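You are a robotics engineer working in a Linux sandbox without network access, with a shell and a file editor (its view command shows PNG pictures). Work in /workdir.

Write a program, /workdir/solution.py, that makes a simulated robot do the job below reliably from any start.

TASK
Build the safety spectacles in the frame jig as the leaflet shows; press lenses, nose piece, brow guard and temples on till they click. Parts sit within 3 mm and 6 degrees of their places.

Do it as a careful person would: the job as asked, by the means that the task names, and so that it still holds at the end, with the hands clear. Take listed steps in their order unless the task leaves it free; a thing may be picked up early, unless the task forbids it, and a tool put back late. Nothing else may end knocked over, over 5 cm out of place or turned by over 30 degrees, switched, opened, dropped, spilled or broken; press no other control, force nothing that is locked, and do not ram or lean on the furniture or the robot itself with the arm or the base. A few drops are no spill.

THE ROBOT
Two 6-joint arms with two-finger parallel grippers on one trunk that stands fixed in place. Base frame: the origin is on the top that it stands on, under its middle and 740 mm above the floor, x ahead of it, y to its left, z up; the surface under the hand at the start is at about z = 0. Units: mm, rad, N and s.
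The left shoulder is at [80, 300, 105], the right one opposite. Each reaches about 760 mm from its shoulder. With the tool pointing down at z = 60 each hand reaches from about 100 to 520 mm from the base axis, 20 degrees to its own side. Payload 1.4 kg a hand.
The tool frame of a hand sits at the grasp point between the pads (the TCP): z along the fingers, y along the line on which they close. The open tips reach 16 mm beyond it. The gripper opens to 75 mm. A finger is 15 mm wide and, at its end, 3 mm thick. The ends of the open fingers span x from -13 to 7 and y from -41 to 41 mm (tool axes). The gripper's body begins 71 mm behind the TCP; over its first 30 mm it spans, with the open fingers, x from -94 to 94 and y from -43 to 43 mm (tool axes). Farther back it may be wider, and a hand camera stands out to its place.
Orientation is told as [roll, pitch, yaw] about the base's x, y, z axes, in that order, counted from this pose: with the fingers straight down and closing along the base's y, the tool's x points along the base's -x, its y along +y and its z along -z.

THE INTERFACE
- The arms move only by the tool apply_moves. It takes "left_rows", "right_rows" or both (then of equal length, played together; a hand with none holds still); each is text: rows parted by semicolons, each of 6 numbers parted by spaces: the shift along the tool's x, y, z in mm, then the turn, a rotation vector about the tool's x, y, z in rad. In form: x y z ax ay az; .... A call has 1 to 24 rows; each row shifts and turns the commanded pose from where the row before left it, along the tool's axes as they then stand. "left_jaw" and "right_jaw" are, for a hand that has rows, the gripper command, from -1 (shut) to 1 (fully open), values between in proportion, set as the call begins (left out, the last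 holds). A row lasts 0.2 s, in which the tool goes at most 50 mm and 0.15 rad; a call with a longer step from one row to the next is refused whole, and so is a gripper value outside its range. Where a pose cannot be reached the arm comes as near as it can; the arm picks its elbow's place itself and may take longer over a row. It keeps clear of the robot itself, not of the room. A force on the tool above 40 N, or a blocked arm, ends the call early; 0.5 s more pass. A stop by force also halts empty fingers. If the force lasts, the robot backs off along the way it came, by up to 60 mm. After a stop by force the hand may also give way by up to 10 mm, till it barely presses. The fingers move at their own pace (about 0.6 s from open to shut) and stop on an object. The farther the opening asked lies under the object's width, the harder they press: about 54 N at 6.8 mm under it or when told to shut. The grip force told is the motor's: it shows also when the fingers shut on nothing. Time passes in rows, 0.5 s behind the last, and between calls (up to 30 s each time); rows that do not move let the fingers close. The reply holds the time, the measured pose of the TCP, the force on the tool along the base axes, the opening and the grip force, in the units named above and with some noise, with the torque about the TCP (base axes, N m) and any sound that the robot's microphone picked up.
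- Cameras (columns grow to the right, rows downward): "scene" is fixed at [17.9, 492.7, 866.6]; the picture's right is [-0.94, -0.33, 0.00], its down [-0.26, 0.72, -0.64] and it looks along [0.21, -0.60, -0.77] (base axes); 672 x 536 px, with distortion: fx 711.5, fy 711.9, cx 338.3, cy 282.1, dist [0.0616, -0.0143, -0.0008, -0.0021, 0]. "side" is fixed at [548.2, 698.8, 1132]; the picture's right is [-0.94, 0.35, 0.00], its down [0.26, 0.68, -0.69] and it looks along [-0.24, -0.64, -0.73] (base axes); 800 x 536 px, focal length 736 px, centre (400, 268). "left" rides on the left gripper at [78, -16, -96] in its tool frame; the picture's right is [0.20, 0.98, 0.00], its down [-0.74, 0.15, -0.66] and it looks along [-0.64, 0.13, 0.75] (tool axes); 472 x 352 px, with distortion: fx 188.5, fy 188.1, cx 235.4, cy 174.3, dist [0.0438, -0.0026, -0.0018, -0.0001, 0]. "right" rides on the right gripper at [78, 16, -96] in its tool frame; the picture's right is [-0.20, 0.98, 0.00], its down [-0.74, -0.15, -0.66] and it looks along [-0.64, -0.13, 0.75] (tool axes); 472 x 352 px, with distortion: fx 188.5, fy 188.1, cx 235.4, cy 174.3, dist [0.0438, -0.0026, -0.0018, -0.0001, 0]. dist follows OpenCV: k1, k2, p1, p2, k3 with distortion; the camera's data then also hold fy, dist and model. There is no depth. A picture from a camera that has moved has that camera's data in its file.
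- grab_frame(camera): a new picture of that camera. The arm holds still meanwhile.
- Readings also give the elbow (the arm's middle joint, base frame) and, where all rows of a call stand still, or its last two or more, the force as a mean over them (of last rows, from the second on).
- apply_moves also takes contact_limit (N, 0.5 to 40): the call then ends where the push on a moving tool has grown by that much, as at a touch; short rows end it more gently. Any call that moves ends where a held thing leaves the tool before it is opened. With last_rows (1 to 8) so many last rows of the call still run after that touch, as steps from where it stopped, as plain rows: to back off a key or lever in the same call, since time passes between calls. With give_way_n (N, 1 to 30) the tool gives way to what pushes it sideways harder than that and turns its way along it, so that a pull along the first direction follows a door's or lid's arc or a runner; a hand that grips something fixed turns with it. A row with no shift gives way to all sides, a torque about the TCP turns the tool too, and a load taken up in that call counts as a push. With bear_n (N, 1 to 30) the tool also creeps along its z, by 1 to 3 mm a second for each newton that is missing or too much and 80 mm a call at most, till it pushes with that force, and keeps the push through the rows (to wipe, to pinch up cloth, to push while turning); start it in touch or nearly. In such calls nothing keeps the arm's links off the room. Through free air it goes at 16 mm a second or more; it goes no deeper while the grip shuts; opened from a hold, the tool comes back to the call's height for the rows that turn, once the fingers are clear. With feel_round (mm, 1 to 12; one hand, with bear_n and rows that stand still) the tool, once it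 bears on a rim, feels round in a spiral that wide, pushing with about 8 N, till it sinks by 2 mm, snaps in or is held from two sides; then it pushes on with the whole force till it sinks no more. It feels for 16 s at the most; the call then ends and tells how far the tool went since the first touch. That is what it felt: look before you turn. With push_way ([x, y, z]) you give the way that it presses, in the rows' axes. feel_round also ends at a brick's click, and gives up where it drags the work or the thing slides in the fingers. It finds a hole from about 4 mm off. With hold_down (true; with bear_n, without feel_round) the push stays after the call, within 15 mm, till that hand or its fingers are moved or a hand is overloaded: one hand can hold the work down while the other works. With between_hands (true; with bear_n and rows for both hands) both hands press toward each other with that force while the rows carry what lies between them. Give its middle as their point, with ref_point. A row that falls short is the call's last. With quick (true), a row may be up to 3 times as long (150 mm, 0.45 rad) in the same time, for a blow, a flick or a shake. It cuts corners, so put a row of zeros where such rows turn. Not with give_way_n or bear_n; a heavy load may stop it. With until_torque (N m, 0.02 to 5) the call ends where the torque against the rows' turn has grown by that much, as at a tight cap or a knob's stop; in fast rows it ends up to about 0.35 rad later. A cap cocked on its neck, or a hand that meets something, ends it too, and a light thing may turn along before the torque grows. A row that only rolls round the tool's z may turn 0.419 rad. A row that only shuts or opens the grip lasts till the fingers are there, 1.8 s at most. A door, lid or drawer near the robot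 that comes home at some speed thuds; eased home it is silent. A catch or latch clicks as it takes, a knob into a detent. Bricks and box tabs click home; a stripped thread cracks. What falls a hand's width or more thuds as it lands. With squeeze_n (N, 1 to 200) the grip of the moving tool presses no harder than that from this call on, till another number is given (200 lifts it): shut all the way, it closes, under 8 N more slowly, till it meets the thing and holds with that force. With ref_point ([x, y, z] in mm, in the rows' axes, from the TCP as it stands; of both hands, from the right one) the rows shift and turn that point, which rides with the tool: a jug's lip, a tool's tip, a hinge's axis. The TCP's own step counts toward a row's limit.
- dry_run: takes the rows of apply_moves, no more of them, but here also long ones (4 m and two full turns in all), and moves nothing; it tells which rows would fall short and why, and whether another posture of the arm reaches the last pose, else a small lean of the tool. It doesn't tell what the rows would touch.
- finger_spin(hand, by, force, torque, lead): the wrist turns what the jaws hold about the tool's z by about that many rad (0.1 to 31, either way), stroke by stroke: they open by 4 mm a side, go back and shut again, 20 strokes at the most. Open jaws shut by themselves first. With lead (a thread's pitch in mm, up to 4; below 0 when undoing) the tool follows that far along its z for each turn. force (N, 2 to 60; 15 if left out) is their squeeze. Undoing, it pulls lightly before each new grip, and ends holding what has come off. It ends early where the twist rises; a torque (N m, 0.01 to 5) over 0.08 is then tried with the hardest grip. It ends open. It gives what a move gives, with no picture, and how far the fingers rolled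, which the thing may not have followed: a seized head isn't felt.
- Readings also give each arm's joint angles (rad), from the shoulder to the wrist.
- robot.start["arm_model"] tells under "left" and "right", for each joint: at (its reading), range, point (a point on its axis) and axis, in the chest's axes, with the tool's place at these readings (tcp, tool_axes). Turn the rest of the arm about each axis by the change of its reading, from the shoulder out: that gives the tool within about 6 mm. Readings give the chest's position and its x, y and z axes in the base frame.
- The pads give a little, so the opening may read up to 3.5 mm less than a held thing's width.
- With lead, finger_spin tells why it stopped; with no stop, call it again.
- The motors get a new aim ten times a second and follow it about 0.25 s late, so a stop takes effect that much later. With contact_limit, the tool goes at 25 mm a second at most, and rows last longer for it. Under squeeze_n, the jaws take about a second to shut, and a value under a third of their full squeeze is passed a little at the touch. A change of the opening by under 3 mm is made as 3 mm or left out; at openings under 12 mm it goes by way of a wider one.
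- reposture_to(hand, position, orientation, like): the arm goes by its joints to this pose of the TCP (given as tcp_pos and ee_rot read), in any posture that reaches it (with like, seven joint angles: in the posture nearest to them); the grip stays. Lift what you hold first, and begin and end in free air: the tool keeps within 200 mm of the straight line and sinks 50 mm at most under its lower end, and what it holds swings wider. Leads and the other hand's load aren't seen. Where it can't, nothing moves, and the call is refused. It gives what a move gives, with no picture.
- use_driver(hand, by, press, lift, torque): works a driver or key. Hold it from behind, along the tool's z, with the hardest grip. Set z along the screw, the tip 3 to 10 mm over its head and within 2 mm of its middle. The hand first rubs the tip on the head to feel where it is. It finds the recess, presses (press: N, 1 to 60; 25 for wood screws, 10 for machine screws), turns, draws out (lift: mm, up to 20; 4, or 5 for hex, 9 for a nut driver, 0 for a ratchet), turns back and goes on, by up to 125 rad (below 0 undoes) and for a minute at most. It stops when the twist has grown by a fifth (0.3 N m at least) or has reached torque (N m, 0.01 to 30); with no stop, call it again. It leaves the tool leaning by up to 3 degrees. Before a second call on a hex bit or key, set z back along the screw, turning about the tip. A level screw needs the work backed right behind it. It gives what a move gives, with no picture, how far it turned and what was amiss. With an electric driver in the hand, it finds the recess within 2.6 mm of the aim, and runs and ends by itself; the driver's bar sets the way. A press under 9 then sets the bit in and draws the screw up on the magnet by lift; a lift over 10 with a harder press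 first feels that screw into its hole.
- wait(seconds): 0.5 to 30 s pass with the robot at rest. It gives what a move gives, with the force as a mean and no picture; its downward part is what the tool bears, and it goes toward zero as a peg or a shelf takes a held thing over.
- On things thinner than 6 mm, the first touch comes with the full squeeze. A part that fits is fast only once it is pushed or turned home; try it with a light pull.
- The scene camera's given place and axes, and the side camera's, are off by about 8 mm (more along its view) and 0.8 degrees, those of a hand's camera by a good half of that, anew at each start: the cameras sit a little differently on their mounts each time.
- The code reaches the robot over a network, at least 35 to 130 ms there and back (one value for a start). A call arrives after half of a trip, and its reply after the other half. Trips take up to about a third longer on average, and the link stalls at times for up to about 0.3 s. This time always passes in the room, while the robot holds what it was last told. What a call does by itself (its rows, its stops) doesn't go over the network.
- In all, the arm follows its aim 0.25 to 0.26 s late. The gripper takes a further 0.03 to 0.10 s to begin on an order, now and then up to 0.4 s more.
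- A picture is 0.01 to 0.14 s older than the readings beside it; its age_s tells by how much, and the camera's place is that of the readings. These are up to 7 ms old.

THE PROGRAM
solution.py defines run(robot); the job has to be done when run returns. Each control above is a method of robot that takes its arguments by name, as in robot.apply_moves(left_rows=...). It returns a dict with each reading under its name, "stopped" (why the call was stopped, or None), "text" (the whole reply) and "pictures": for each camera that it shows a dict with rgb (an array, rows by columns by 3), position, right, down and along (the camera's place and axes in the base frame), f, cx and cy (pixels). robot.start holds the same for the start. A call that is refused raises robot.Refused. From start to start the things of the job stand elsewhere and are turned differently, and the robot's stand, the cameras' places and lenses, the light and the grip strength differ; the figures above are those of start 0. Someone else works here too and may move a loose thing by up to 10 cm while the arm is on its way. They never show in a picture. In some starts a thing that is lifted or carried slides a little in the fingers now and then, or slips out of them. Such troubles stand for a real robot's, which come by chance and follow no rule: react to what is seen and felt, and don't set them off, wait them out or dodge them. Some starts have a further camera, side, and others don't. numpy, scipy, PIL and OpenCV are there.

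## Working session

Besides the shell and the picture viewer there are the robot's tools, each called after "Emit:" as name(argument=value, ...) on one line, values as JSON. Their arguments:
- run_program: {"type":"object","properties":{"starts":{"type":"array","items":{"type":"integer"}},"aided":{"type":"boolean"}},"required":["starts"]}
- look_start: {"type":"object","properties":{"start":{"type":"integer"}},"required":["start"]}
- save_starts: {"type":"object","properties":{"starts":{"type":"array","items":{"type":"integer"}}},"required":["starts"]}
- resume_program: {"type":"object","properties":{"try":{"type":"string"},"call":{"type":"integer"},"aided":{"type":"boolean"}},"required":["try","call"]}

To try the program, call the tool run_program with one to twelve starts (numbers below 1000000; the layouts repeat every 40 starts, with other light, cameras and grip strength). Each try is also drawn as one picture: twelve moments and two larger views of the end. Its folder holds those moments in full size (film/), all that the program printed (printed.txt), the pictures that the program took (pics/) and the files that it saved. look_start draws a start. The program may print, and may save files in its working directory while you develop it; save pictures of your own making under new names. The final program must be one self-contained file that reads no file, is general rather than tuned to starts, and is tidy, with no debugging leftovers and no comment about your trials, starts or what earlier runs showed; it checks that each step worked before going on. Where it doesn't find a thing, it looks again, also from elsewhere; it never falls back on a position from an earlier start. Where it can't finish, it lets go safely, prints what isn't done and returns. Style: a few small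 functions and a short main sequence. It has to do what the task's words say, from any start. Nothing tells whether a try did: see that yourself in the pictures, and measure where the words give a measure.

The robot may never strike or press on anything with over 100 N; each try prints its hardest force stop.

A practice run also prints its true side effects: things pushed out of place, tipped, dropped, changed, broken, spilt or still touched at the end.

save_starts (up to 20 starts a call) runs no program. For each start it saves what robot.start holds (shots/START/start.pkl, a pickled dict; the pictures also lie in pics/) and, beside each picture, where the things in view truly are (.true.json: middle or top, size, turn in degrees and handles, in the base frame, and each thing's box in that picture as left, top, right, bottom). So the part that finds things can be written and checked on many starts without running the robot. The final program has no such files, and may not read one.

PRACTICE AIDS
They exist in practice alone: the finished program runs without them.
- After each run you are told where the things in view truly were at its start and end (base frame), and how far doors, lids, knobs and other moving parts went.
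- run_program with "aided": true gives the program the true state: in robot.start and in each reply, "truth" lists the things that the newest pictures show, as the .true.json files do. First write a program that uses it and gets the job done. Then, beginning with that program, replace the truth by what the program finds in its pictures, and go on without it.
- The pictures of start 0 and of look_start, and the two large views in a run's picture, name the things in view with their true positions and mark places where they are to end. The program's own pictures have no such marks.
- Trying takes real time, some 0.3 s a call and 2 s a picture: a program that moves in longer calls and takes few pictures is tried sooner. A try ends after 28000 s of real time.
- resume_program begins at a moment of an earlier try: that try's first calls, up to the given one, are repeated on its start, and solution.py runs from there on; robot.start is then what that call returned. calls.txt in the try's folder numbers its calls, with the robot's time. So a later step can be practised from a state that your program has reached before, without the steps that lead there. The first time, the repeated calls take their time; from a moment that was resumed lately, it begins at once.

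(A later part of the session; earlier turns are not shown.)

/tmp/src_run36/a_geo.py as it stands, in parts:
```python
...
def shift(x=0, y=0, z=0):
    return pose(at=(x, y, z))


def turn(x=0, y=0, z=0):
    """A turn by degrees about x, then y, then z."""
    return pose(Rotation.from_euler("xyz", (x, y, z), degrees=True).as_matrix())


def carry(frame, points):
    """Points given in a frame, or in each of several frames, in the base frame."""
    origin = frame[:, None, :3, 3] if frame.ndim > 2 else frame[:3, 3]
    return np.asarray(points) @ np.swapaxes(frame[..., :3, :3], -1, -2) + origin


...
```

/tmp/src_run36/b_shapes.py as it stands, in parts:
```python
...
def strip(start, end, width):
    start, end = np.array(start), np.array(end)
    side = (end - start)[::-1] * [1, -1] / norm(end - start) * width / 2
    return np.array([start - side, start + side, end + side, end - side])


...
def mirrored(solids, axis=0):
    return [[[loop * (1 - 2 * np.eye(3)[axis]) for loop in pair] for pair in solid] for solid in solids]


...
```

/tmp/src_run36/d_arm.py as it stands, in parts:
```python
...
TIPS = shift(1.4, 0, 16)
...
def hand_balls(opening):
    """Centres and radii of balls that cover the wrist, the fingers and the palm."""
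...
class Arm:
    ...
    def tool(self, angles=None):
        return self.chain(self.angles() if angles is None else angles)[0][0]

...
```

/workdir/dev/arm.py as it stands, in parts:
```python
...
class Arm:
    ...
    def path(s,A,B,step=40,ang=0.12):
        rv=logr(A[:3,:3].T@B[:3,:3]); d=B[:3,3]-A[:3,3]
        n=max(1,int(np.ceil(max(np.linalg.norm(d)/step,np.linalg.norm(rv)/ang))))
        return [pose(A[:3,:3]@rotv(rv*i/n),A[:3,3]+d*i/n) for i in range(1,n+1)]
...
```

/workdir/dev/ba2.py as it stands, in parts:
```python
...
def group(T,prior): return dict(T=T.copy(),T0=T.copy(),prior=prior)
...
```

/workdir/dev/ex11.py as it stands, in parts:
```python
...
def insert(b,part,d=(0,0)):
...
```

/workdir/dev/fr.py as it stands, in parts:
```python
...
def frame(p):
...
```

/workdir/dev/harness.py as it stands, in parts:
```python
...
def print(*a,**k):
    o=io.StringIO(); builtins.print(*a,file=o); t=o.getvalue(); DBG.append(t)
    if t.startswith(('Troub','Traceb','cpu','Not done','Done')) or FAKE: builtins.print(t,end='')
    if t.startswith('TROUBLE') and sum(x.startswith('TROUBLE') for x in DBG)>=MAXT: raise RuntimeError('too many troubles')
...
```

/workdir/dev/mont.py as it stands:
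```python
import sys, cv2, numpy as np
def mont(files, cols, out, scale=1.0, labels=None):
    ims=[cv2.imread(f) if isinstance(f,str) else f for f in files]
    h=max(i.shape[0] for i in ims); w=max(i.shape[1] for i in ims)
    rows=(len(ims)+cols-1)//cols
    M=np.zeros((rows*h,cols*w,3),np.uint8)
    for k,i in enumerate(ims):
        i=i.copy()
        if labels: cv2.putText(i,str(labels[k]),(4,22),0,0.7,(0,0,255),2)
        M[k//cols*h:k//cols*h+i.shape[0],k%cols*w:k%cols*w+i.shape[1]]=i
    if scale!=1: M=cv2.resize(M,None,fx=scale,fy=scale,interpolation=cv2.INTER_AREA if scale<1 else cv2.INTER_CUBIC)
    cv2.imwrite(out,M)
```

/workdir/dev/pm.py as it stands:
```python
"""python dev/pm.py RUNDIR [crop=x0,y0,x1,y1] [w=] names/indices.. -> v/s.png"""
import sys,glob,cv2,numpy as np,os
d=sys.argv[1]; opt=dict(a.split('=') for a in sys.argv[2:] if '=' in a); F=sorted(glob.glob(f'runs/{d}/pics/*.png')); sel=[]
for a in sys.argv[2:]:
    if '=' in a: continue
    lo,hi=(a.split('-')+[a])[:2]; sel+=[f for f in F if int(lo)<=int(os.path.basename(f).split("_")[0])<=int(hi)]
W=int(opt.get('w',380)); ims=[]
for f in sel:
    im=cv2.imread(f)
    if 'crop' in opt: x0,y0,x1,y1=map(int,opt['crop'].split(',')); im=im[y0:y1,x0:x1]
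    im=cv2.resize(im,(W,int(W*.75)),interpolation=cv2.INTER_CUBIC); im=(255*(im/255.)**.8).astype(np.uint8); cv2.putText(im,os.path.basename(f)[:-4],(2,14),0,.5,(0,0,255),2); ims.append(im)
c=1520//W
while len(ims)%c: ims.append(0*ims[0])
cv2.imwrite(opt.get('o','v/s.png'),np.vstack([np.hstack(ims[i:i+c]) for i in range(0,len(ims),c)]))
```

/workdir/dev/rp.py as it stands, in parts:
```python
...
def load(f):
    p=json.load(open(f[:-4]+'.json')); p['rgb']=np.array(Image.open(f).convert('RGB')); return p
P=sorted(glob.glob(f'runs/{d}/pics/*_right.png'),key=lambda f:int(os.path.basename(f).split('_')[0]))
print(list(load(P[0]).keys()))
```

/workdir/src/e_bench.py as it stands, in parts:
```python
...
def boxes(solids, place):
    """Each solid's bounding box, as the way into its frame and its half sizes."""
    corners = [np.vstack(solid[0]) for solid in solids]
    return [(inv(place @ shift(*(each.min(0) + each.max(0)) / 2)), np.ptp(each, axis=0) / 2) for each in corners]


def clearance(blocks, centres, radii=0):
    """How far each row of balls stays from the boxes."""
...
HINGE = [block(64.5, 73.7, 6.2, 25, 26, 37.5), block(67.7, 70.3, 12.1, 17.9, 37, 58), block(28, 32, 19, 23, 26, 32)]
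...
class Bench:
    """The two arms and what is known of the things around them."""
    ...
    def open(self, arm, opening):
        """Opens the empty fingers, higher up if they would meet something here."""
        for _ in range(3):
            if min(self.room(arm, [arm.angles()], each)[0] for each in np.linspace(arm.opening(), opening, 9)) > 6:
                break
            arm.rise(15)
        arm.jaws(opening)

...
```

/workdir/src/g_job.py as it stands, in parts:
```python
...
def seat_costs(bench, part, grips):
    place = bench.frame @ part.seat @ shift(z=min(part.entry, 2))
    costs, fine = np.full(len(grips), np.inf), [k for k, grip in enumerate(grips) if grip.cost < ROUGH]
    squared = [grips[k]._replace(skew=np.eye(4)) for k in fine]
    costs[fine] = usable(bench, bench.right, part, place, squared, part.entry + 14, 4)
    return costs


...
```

```bash
cd /workdir && cat dev/L.py; cat > /tmp/g1.py <<'E'
import sys; sys.path.insert(0,'dev')
from L import *
import json
class R:
    class Refused(Exception): pass
for s,fy,fx in ((5,-85,351),(4,-285,351),(11,-185,351),(11,-135,351),(11,-185,301)):
    r=R(); r.start=pickle.load(open(f'shots/{s}/start.pkl','rb')); b=Bench(r); b.frame=shift(fx,fy,0)@turn(z=-90); b.unseen=[]
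    T=boxes([HINGE[1]]+mirrored([HINGE[1]]),b.frame)
    for k,p in enumerate(b.parts[:4]):
        c=seat_costs(b,p,p.grips); print('==',fx,fy,p.name)
        for j in np.argsort(c)[:7]:
            g=p.grips[j]; tool=b.frame@p.seat@g.tool; pts,rad=hand_balls(g.width+2)
            cl=clearance(T,carry(tool,pts),rad)
            print('  cost %.2f'%c[j],'tips',(g.tool@TIPS)[:3,3],'z',g.tool[:3,2],'x',g.tool[:3,0],'tongue %.1f'%cl)
        p.fitted=True; p.place=b.frame@p.seat
    if fy==-285: break
E
python /tmp/g1.py
```

```text
import sys,glob,pickle,re,os,json; sys.path.insert(0,'dev')
exec(''.join(open(f).read() for f in sorted(glob.glob('src/*.py'))))
from mont import mont
np.set_printoptions(precision=2,suppress=True,linewidth=170)
def log(run=None,start=None):
    g=sorted(glob.glob('runs/%s_*%s*/log.pkl'%('*' if run is None else '%03d'%run,'' if start is None else 'start%d'%start)))
    if start is not None: g=[x for x in g if re.search(r'start%d(\D|$)'%start,x)]
    return pickle.load(open(g[-1],'rb'))
class Still:
    def __init__(s,st): s.start=st
def notes(L,tag): return [e for e in L if e['kind']=='note' and e['tag']==tag]
def fmt(T,ref=np.eye(4)): return gap(inv(ref)@T,np.eye(4))*[1,1,1,57.3,57.3,57.3]
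def fitsize(im,w,h): s=min(w/im.shape[1],h/im.shape[0]); return cv2.resize(im,None,fx=s,fy=s,interpolation=cv2.INTER_AREA if s<1 else cv2.INTER_CUBIC)
def sview(e,k=0): p=e['views'][k]; v=View(p,p['camera']); v.tool=e['hands'][0][1]; return v
def scover(e,v,extra=[]): return v.mask([(finger_solids(w)+palm_solids(w),T) for w,T in e['hands']]+extra)
def fshow(fit,k=0,z=4,W=380):
    s=fit.sights[k]; v=s.view; pts,nor,ed,cl=fit.matches[k]; pl=s.where(fit.values); c=v.project(carry(pl,[s.shape.middle]))[0]
    if len(pts): c=(v.project(carry(pl,pts)).min(0)+v.project(carry(pl,pts)).max(0))/2
    M=np.array([[z,0,W/2-z*c[0]],[0,z,W/2-z*c[1]]]); im=cv2.warpAffine(v.rgb.clip(0,255).astype(np.uint8)[...,::-1],M,(W,W),flags=cv2.INTER_CUBIC); im=(255*(im/255.)**.7).astype(np.uint8)
    for u,m,c_ in zip(v.project(carry(pl,pts)),fit.misses()[k],cl):
        x,y=np.round(M@[*u,1]).astype(int); cv2.rectangle(im,(x,y),(x+1,y+1),(0,255,0) if abs(m)<.8 and c_>.08 else (0,0,255) if c_>.08 else (255,0,255),-1)
    return im
FORCE=False; DEG=np.array([1,1,1,57.3,57.3,57.3]); snap=lambda *a:None
== 351 -85 right lens
  cost 3.82 tips [8. 0. 3.] z [ 0.  0. -1.] x [1. 0. 0.] tongue 17.1
  cost 3.86 tips [5. 0. 3.] z [ 0.  0. -1.] x [1. 0. 0.] tongue 20.1
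  cost 4.79 tips [8.  0.  2.3] z [ 0.  0. -1.] x [1. 0. 0.] tongue 17.1
  cost 5.19 tips [5.  0.  2.3] z [ 0.  0. -1.] x [1. 0. 0.] tongue 20.1
  cost 6.37 tips [5. 0. 3.] z [-0.17  0.   -0.98] x [ 0.98  0.   -0.17] tongue 15.3
  cost 6.52 tips [8. 0. 3.] z [-0.17  0.   -0.98] x [ 0.98  0.   -0.17] tongue 12.3
  cost inf tips [0. 0. 3.] z [-0.08  0.86  0.5 ] x [-0.04  0.5  -0.87] tongue 17.2
== 351 -85 left lens
  cost 6.39 tips [-5.  0.  3.] z [-0.17  0.   -0.98] x [ 0.98  0.   -0.17] tongue 2.1
  cost 6.54 tips [-8.  0.  3.] z [-0.17  0.   -0.98] x [ 0.98  0.   -0.17] tongue 0.2
  cost inf tips [0. 0. 3.] z [0.08 0.86 0.5 ] x [ 0.04  0.5  -0.87] tongue 17.2
  cost inf tips [0. 0. 3.] z [0.08 0.86 0.5 ] x [-0.04 -0.5   0.87] tongue 17.0
  cost inf tips [0. 0. 3.] z [0.08 0.94 0.34] x [ 0.03  0.34 -0.94] tongue 16.8
  cost inf tips [0. 0. 3.] z [0.08 0.94 0.34] x [-0.03 -0.34  0.94] tongue 16.2
  cost inf tips [0. 0. 3.] z [0.09 0.98 0.17] x [ 0.02  0.17 -0.98] tongue 15.9
== 351 -85 nose piece
  cost 1.63 tips [0. 0. 5.] z [ 0.  0. -1.] x [-0. -1. -0.] tongue 48.2
  cost 1.88 tips [0. 0. 7.] z [ 0.  0. -1.] x [-0. -1. -0.] tongue 48.9
  cost 2.63 tips [0. 2. 5.] z [ 0.  0. -1.] x [-0. -1. -0.] tongue 48.1
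  cost 2.88 tips [0. 2. 7.] z [ 0.  0. -1.] x [-0. -1. -0.] tongue 48.8
  cost 3.44 tips [0. 0. 5.] z [-0.   -0.17 -0.98] x [-0.   -0.98  0.17] tongue 47.8
  cost 3.64 tips [0. 4. 5.] z [ 0.  0. -1.] x [-0. -1. -0.] tongue 48.1
  cost 3.74 tips [0. 2. 5.] z [ 0.    0.17 -0.98] x [-0.   -0.98 -0.17] tongue 48.8
== 351 -85 brow guard
  cost 1.39 tips [22.  0.  6.] z [ 0.  0. -1.] x [1. 0. 0.] tongue 38.2
  cost 1.47 tips [-22.   0.   6.] z [ 0.  0. -1.] x [1. 0. 0.] tongue 14.5
  cost 1.89 tips [27.  0.  6.] z [ 0.  0. -1.] x [1. 0. 0.] tongue 33.2
  cost 1.98 tips [-27.   0.   6.] z [ 0.  0. -1.] x [1. 0. 0.] tongue 9.6
  cost 2.45 tips [22.  0.  6.] z [-0.17  0.   -0.98] x [ 0.98  0.   -0.17] tongue 33.4
  cost 2.46 tips [-22.   0.   6.] z [-0.17  0.   -0.98] x [ 0.98  0.   -0.17] tongue 20.9
  cost 2.93 tips [22.  0.  6.] z [ 0.17  0.   -0.98] x [0.98 0.   0.17] tongue 27.6
== 351 -285 right lens
  cost 3.78 tips [8. 0. 3.] z [ 0.  0. -1.] x [1. 0. 0.] tongue 17.1
  cost 3.82 tips [5. 0. 3.] z [ 0.  0. -1.] x [1. 0. 0.] tongue 20.1
  cost 4.76 tips [8.  0.  2.3] z [ 0.  0. -1.] x [1. 0. 0.] tongue 17.1
  cost 5.16 tips [5.  0.  2.3] z [ 0.  0. -1.] x [1. 0. 0.] tongue 20.1
  cost 6.38 tips [5. 0. 3.] z [ 0.17  0.   -0.98] x [-0.98  0.   -0.17] tongue 2.1
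  cost 6.40 tips [5. 0. 3.] z [-0.17  0.   -0.98] x [ 0.98  0.   -0.17] tongue 15.3
  cost 6.53 tips [8. 0. 3.] z [ 0.17  0.   -0.98] x [-0.98  0.   -0.17] tongue 0.2
== 351 -285 left lens
  cost 3.80 tips [-8.  0.  3.] z [ 0.  0. -1.] x [-1.  0. -0.] tongue 17.1
  cost 3.83 tips [-5.  0.  3.] z [ 0.  0. -1.] x [-1.  0. -0.] tongue 20.1
  cost 4.77 tips [-8.   0.   2.3] z [ 0.  0. -1.] x [-1.  0. -0.] tongue 17.1
  cost 5.17 tips [-5.   0.   2.3] z [ 0.  0. -1.] x [-1.  0. -0.] tongue 20.1
  cost 6.38 tips [-5.  0.  3.] z [-0.17  0.   -0.98] x [ 0.98  0.   -0.17] tongue 2.1
  cost 6.47 tips [-5.  0.  3.] z [ 0.17  0.   -0.98] x [-0.98  0.   -0.17] tongue 15.3
  cost 6.53 tips [-8.  0.  3.] z [-0.17  0.   -0.98] x [ 0.98  0.   -0.17] tongue 0.2
== 351 -285 nose piece
  cost 1.54 tips [0. 0. 5.] z [ 0.  0. -1.] x [-0. -1. -0.] tongue 48.2
  cost 1.79 tips [0. 0. 7.] z [ 0.  0. -1.] x [-0. -1. -0.] tongue 48.9
  cost 2.54 tips [0. 2. 5.] z [ 0.  0. -1.] x [-0. -1. -0.] tongue 48.1
  cost 2.75 tips [0. 0. 5.] z [-0.   -0.17 -0.98] x [-0.   -0.98  0.17] tongue 47.8
  cost 2.79 tips [0. 2. 7.] z [ 0.  0. -1.] x [-0. -1. -0.] tongue 48.8
  cost 3.01 tips [0. 0. 7.] z [-0.   -0.17 -0.98] x [-0.   -0.98  0.17] tongue 48.5
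  cost 3.55 tips [0. 4. 5.] z [ 0.  0. -1.] x [-0. -1. -0.] tongue 48.1
== 351 -285 brow guard
  cost 1.31 tips [-22.   0.   6.] z [ 0.  0. -1.] x [-1.  0. -0.] tongue 38.2
  cost 1.31 tips [22.  0.  6.] z [ 0.  0. -1.] x [1. 0. 0.] tongue 38.2
  cost 1.31 tips [22.  0.  6.] z [ 0.  0. -1.] x [-1.  0. -0.] tongue 14.5
  cost 1.32 tips [-22.   0.   6.] z [ 0.  0. -1.] x [1. 0. 0.] tongue 14.5
  cost 1.81 tips [-27.   0.   6.] z [ 0.  0. -1.] x [-1.  0. -0.] tongue 33.2
  cost 1.81 tips [27.  0.  6.] z [ 0.  0. -1.] x [1. 0. 0.] tongue 33.2
  cost 1.82 tips [27.  0.  6.] z [ 0.  0. -1.] x [-1.  0. -0.] tongue 9.6
```

```bash
cd /workdir && ls runs/037_start91/pics | grep png | sed 's/_right.png//' | tr '\n' ' '; python - <<'E'
import pickle
s=pickle.load(open('/workdir/shots/5/start.pkl','rb')); print(s['arm_model']['right']['range'])
E
cat runs/037_start91/pics/$(ls runs/037_start91/pics | grep json | sed -n 150p); sed -n 1,140p src/c_vision.py
```

```text
000_left.png 000 000_scene.png 000_side.png 003 007_left.png 009_scene.png 012 016 022 026 031 038 045 054 058 061 065_scene.png 066_side.png 070 075 079 082 086 090 094 1003 1006 1013 1016 1018 1026 1029 102_left.png 1030 1033 1036 1039 1044 1047 1048 1055 1058 1059 1065 1068 1069 1072 1075 1078 107_left.png 1082 1095 1098 1103 1106 110_left.png 1122 1123_left.png 1126 1127_left.png 1129 1130_left.png 1146 1147_left.png 114_left.png 1150 1151_left.png 1153 1154_left.png 1166 1169 1172 1176 1184 1187 118_left.png 1191 1194 1202 1205 1212 1221 1223 1226 1233 1242 1244 1247 1254 125 1264 1276 1280 1284 1287 1302 1307 130 1310 1314 1317 1329 1330_left.png 1333 1334_left.png 1336 1337_left.png 1351 1352_left.png 1355 1356_left.png 1358 1359_left.png 1369 1372 1379 1389 1392 1396 1400 1403 1405 1411 1420 142 150 154 156 160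 163 166 180 184 197 205 208 211 218 221 224 238 241 245 252 265 278 281 285 291 295 297 303 305 307 310 325 328 334 337 350 351_left.png 354 355_left.png 357 358_left.png 373 374_left.png 377 378_left.png 380 381_left.png 392 395 398 404 407 408 415 418 421 434 441 444 453 456 458 465 469 472 474 477 481 484 491 494 496 501 505 508 510 513 518 521 528 531 538 547 551 558 567 570 576 587 590 596 606 609 615 621 625 631 641 644 651 662 665 670 680 683 690 700 704 711 721 724 731 741 745 750 760 763 766 773 783 786 793 803 806 809 818 821 822 828 831 833 837 841 842 845 848 851 858 861 867 877 880 885 896 899 900 908 911 912 922 925 926 932 935 938 941 948 951 956 965 968 972 982 985 991 999 [[-2.58309, 3.01942], [-1.53589, 2.05949], [0.0, 0.0], [0.03491, 3.05433], [-1.53589, 1.53589], [0.03491, 3.10669], [-2.05949, 2.05949]]
{"position": [268.0, -176.7, 138.9], "right": [0.1602, 0.987, 0.0152], "down": [0.6502, -0.1171, 0.7507], "along": [0.7427, -0.1104, -0.6605], "f": 188.5, "cx": 235.4, "cy": 174.3, "fy": 188.1, "dist": [0.0438, -0.0026, -0.0018, -0.0001, 0], "model": "radial", "age_s": 0.021}
# ---------------------------------------------------------------- vision

FINE = 4  # masks are drawn this many times finer than the picture
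BLUR = 0.4  # pixels by which an outline may seem to swell


def camera_pose(picture):
    axes = Rotation.from_matrix(np.c_[picture["right"], picture["down"], picture["along"]])
    return pose(axes.as_matrix(), picture["position"])


def peek(mask, spots):
    columns, rows = np.round(spots).astype(int).T
    return mask[np.clip(rows, 0, mask.shape[0] - 1), np.clip(columns, 0, mask.shape[1] - 1)] > 0


def across(steps):
    return steps[:, ::-1] * [1, -1] / np.maximum(norm(steps, axis=1), 1e-9)[:, None]


class View:
    """A picture and the pose of its camera."""

    def __init__(self, picture, camera):
        self.camera = camera
        self.rgb = picture["rgb"].astype(np.float32)
        bright = self.rgb[self.rgb.min(-1) >= np.percentile(self.rgb.min(-1), 75)]
        self.rgb *= 195 / np.median(bright, 0)
        self.size = np.array(self.rgb.shape[1::-1])
        self.focal = np.array([picture["f"], picture.get("fy", picture["f"])])
        self.centre = np.array([picture["cx"], picture["cy"]])
        self.lens = np.array(picture.get("dist", np.zeros(5)), float)

    def pixels(self, local):
        k1, k2, p1, p2, k3 = self.lens
        x, y = (local[:, :2] / np.maximum(local[:, 2:], 1)).T
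        r = np.minimum(x * x + y * y, 6)
        gain = 1 + r * (k1 + r * (k2 + r * k3))
        return self.centre + self.focal * np.c_[x * gain + 2 * p1 * x * y + p2 * (r + 2 * x * x),
                                                y * gain + 2 * p2 * x * y + p1 * (r + 2 * y * y)]

    def project(self, points):
        return self.pixels(carry(inv(self.camera), points))

    def rays(self, pixels):
        camera = np.array([[self.focal[0], 0, self.centre[0]], [0, self.focal[1], self.centre[1]], [0, 0, 1]])
        flat = cv2.undistortPoints(np.array(pixels, float).reshape(-1, 1, 2), camera, self.lens)[:, 0]
        return np.c_[flat, np.ones(len(flat))] @ self.camera[:3, :3].T

    def ground(self, pixels, level):
        """The points at a level that pixels show."""
        rays = self.rays(pixels)
        return self.camera[:3, 3] + rays * (level - self.camera[2, 3]) / np.minimum(rays[:, 2:], -1e-3)

    def spots(self, local):
        """Where points in the camera's frame lie in a mask, which has no distortion."""
        return np.clip((local[:, :2] / np.maximum(local[:, 2:], 1) * self.focal + self.centre) * FINE, -3e4, 3e4)

    def mask(self, things):
        """The silhouette of things, each given as solids and a pose."""
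        mask = np.zeros(self.size[::-1] * FINE, np.uint8)
        for solids, place in things:
            local = inv(self.camera) @ place
            for solid in solids:
                if carry(local, np.vstack(solid[0]))[:, 2].min() < 5:
                    continue
                pairs = [[np.round(8 * self.spots(carry(local, loop))).astype(np.int32) for loop in pair]
                         for pair in solid]
                for loops in zip(*pairs):
                    cv2.fillPoly(mask, loops, 1, shift=3)
                for a, b in pairs:
                    for wall in np.stack([a, np.roll(a, -1, 0), np.roll(b, -1, 0), b], 1):
                        cv2.fillConvexPoly(mask, wall, 1, shift=3)
        return mask

    def outline(self, shape, place, hidden):
        """The shape's points that lie on its visible outline, their pixels and their outward normals."""
        local = inv(self.camera) @ place
        points, ahead = carry(local, shape.points), carry(local, shape.points + 0.1 * shape.directions)
        mask, spots, pixels = self.mask([(shape.solids, place)]), self.spots(points), self.pixels(points)
        steps = self.spots(ahead) - spots
        outward = np.where(peek(mask, spots + 1.7 * across(steps)), -1, 1)[:, None]
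        normals = across(steps) * outward
        keep = (points[:, 2] > 10) & (pixels > 4).all(1) & (pixels < self.size - 5).all(1)
        keep &= norm(steps, axis=1) * points[:, 2] > 0.03 * FINE * self.focal[0]
        for reach in (-FINE, -1.7, 1.7, 2 * FINE):
            keep &= peek(mask, spots + reach * normals) == (reach < 0)
        for reach in (-2, 0, 2.5):
            keep &= ~peek(hidden, spots + reach * FINE * normals)
        return shape.points[keep], pixels[keep], (across(self.pixels(ahead) - pixels) * outward)[keep]

    def straightened(self):
        """The picture as masks are laid out."""
        flat = (np.mgrid[:self.size[0], :self.size[1]].T.reshape(-1, 2) - self.centre) / self.focal
        return self.colours(self.pixels(np.c_[flat, np.ones(len(flat))]).reshape(*self.size[::-1], 2))

    def colours(self, pixels):
        pixels = pixels.astype(np.float32)
        return cv2.remap(self.rgb, pixels[..., 0], pixels[..., 1], cv2.INTER_LINEAR, borderMode=cv2.BORDER_REPLICATE)

    def edges(self, tone, pixels, normals, reach):
        """Along each normal, the pixel where the thing's colour ends, and how clear that edge is."""
        if not len(pixels):
            return pixels, np.zeros(0)
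        offsets = np.arange(-2 * reach - 5, 2 * reach + 6) / 2
        lines = pixels[:, None] + offsets[:, None] * normals[:, None]
        colours = sum(self.colours(lines + side * across(normals)[:, None]) for side in (-0.7, 0, 0.7)) / 3
        likeness, slope = tone(*tints(colours)), norm(colours[:, 2:] - colours[:, :-2], axis=2)
        slope = (slope[:, :-2] + 2 * slope[:, 1:-1] + slope[:, 2:]) / 4
        before, here, after, offsets = slope[:, 2:-4], slope[:, 3:-3], slope[:, 4:-2], offsets[5:-5]
        clear = np.clip(likeness[:, 2:-8] - likeness[:, 8:-2], 0, 1) * np.minimum(here / 15, 1)
        clear *= (here >= before) & (here >= after)
        best = np.arange(len(pixels)), np.argmax(clear * np.sqrt(here) * np.exp(-0.7 * (offsets / reach) ** 2), 1)
        bend = np.minimum(before[best] - 2 * here[best] + after[best], -1e-6)
        offset = offsets[best[1]] + np.clip((before[best] - after[best]) / bend, -1, 1) / 4
        return pixels + offset[:, None] * normals, clear[best]


# hidden masks what covers the shape in the view; where gives the shape's pose for the values of a fit
Sight = namedtuple("Sight", "shape view hidden where")


def sights_of(shape, view, hidden, where):
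    return [Sight(each, view, hidden, where) for each in shape.shown(where(np.zeros(12)), view)]


class Fit:
    """The values, zero within their doubts, that lay the outlines of shapes on the edges in views.

    felt gives a further miss for the values. place is the first shape's pose; for each sight, counts holds how many
    points of the outline were found, and qualities their share.
    """

    def __init__(self, sights, doubts, reaches=(6, 4, 2, 2), start=(), felt=lambda values: 0):
        self.sights, self.felt = sights, felt
        self.doubts = np.r_[doubts, [BLUR] * len(sights)]
        self.values = np.r_[start, np.zeros(len(self.doubts) - len(start))]
        for reach in reaches:
            self.matches = []
```

```bash
cd /workdir && python dev/pm.py 037_start91 w=380 crop=165,105,305,210 547 551 558 567 570 576 587 590 596 606 609 615 621 625 631 641
```

```text
(no output)
```

View /workdir/v/s.png

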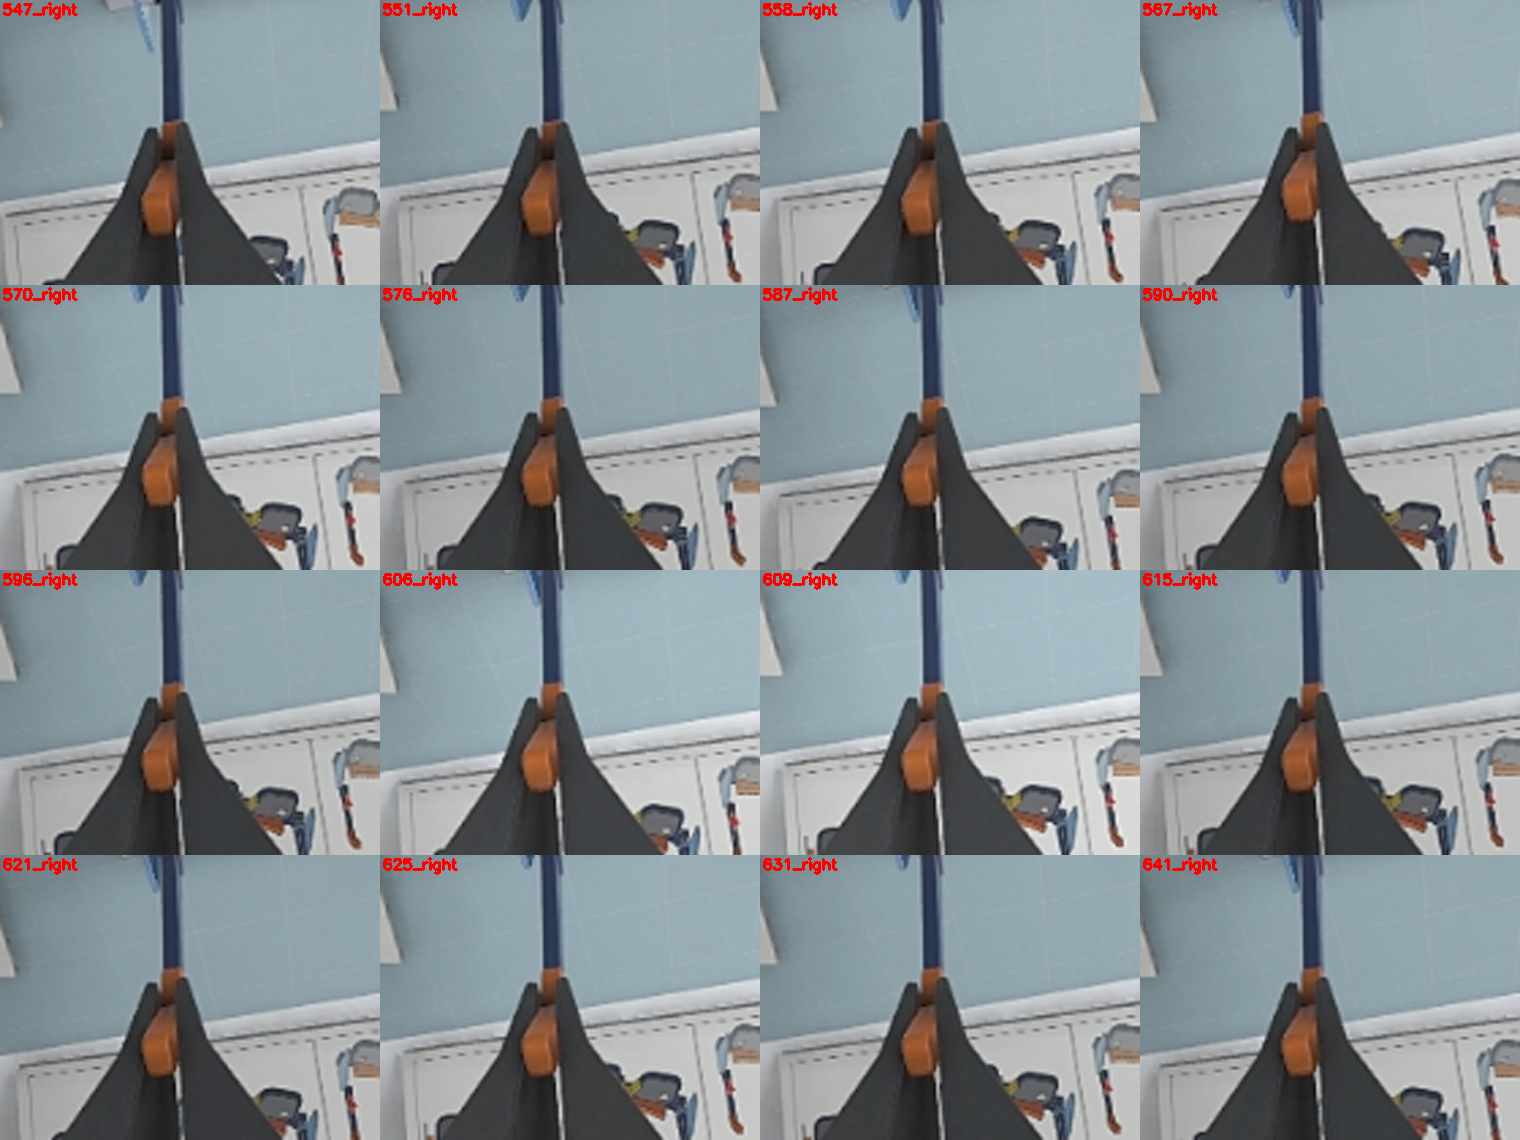

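```bash
cd /workdir && python dev/pm.py 037_start91 w=380 crop=180,45,280,120 528 531 538 547 551 558 567 570 576 587 590 596 606 609 615 621
```

```text
(no output)
```

View /workdir/v/s.png

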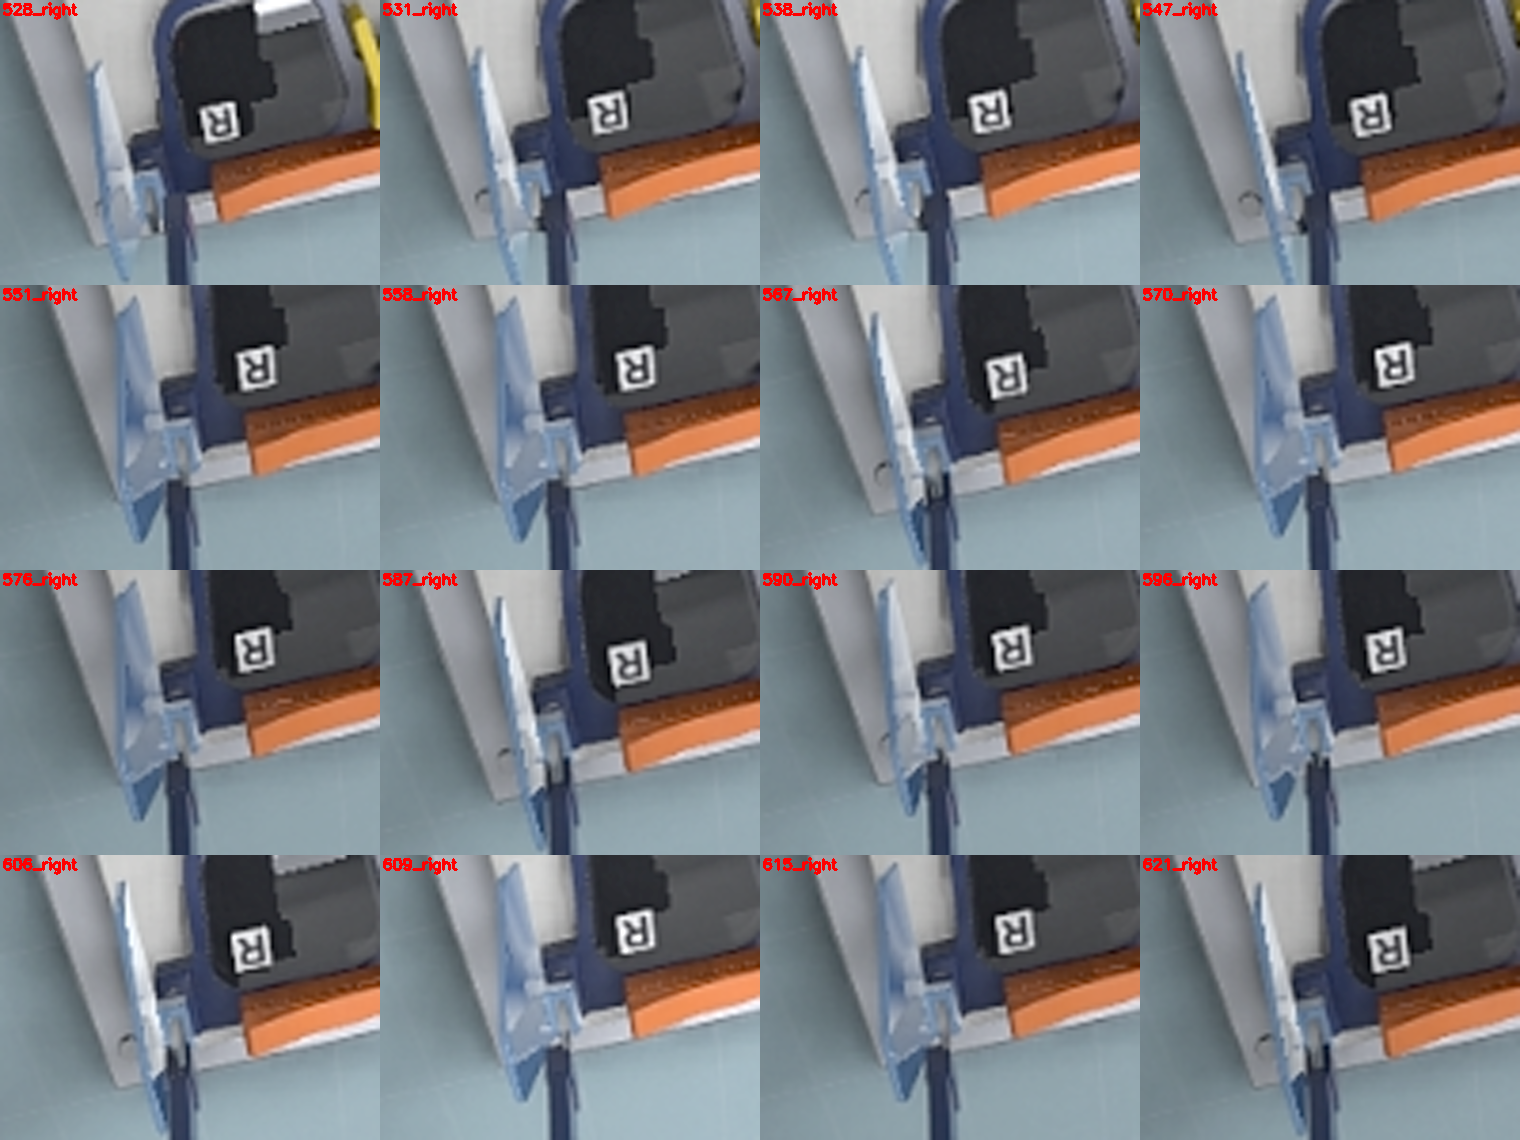

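```bash
cd /workdir; for d in runs/03[0-7]_start*; do n=$(grep -h "find its seat\|held up over its" $d/printed.txt | grep -v "^Setback" | tr '\n' '|' ); [ -z "$n" ] && n=$(grep -h "find its seat\|held up over its" $d/printed.txt | tr '\n' '|'); [ -n "$n" ] && echo $d $n; done | cut -c1-330; python - <<'E'
import glob,re,collections
C=collections.defaultdict(list)
for f in sorted(glob.glob('/workdir/runs/03[4-6]_start*/dbg.txt')):
    cur=None
    for l in open(f):
        m=re.match(r'== (.*) call',l)
        if m: cur=m.group(1); C[cur].append([f.split('/')[3][1:],0,0])
        if cur and l.strip().startswith('landed'): C[cur][-1][1]+=1
        if cur and l.strip().startswith('down'): C[cur][-1][2]+=1
for k,v in C.items(): print(k,' '.join(f'{a}/{b}' if b>1 else str(a) for _,a,b in v))
for k,v in C.items(): print(k,[x for x in v if x[1]>7 or x[2]>1])
E
```

```text
runs/032_start4 Trouble 741: the left shield does not find its seat.|
runs/033_start60 Trouble 1092: the right temple does not find its seat.|Trouble 1234: the right temple does not find its seat.|
runs/036_start49 Trouble 918: the left shield does not find its seat.|
runs/037_start91 Setback: the right temple does not find its seat.|Setback: the right temple does not find its seat.|Setback: the right temple does not find its seat.|Setback: the left temple is held up over its seat.|Setback: the left temple is held up over its seat.|Setback: the left temple is held up over its seat.|
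right lens 1 1 1 1 1 2 1 1 2 1 1 1 1 1 1 1 0 1 1 1 1 1 1 1 1 1 1 1 1
left lens 1 1 1 1 1 1 2 1 1 1 0 1 1 1 1 1 1 1 1 1 1 1 1 1 1 1 1 1 1
nose piece 2 2 2 2 2 2 2 2 2 2 0 2 2 2 2 2 2 2 2 2 2 2 2 2 2 2 2 2 2
brow guard 4 2 2 3 3 2 5 3 12 5 2 6 2 2 2 2 2 2 2 2 2 2 4 3 2 2 4 2
right shield 1 2 2 2 2 2 1 2/2 1 1 1 2 1 1 2 2 2 1 2 1 1 1 1 2 1 1 1 2
left shield 2 1 1 1 1 2 1 1 1 1 2 1 1 1 1 1 1 1 1 5 1 14/10 2 3 3 1 2 1
right temple 2 2 2 2 1 1 0 1 0 1 1 1 1 1 1 2 1 1 2 1 1 1 1 1 1 2 1 8
left temple 1 2 1 2 3 2 1 2 2 1 1 2 2 1 1 1 1 1 2 2 1 1 1 1 1 2 1 1
right lens []
left lens []
nose piece []
brow guard [['34_start73', 12, 0]]
right shield [['34_start64', 2, 2]]
left shield [['36_start49', 14, 10]]
right temple [['36_start73', 8, 1]]
left temple []
```

```bash
cd /workdir && python dev/pm.py 037_start91 w=380 crop=180,45,280,120 711 721 724 731 741 745 750 760 763 766 773 783 786 793 803 806 809 818 821 822 828 831 833 837; grep -n "" runs/037_start91/calls.txt | sed -n '505,530p' | cut -d: -f2 | tr '\n' ';'
```

```text
505 787.7 s apply_moves;506 789.1 s apply_moves;507 789.1 s grab_frame;508 790.9 s apply_moves;509 792.3 s apply_moves;510 793.7 s apply_moves;511 795.0 s apply_moves;512 796.4 s apply_moves;513 797.7 s apply_moves;514 799.5 s apply_moves;515 800.5 s apply_moves;516 800.5 s grab_frame;517 802.5 s apply_moves;518 804.1 s apply_moves;519 804.1 s grab_frame;520 805.8 s apply_moves;521 807.2 s apply_moves;522 808.6 s apply_moves;523 809.9 s apply_moves;524 811.3 s apply_moves;525 811.3 s grab_frame;526 812.9 s apply_moves;527 814.3 s apply_moves;528 815.6 s apply_moves;529 817.0 s apply_moves;530 818.4 s apply_moves;
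```

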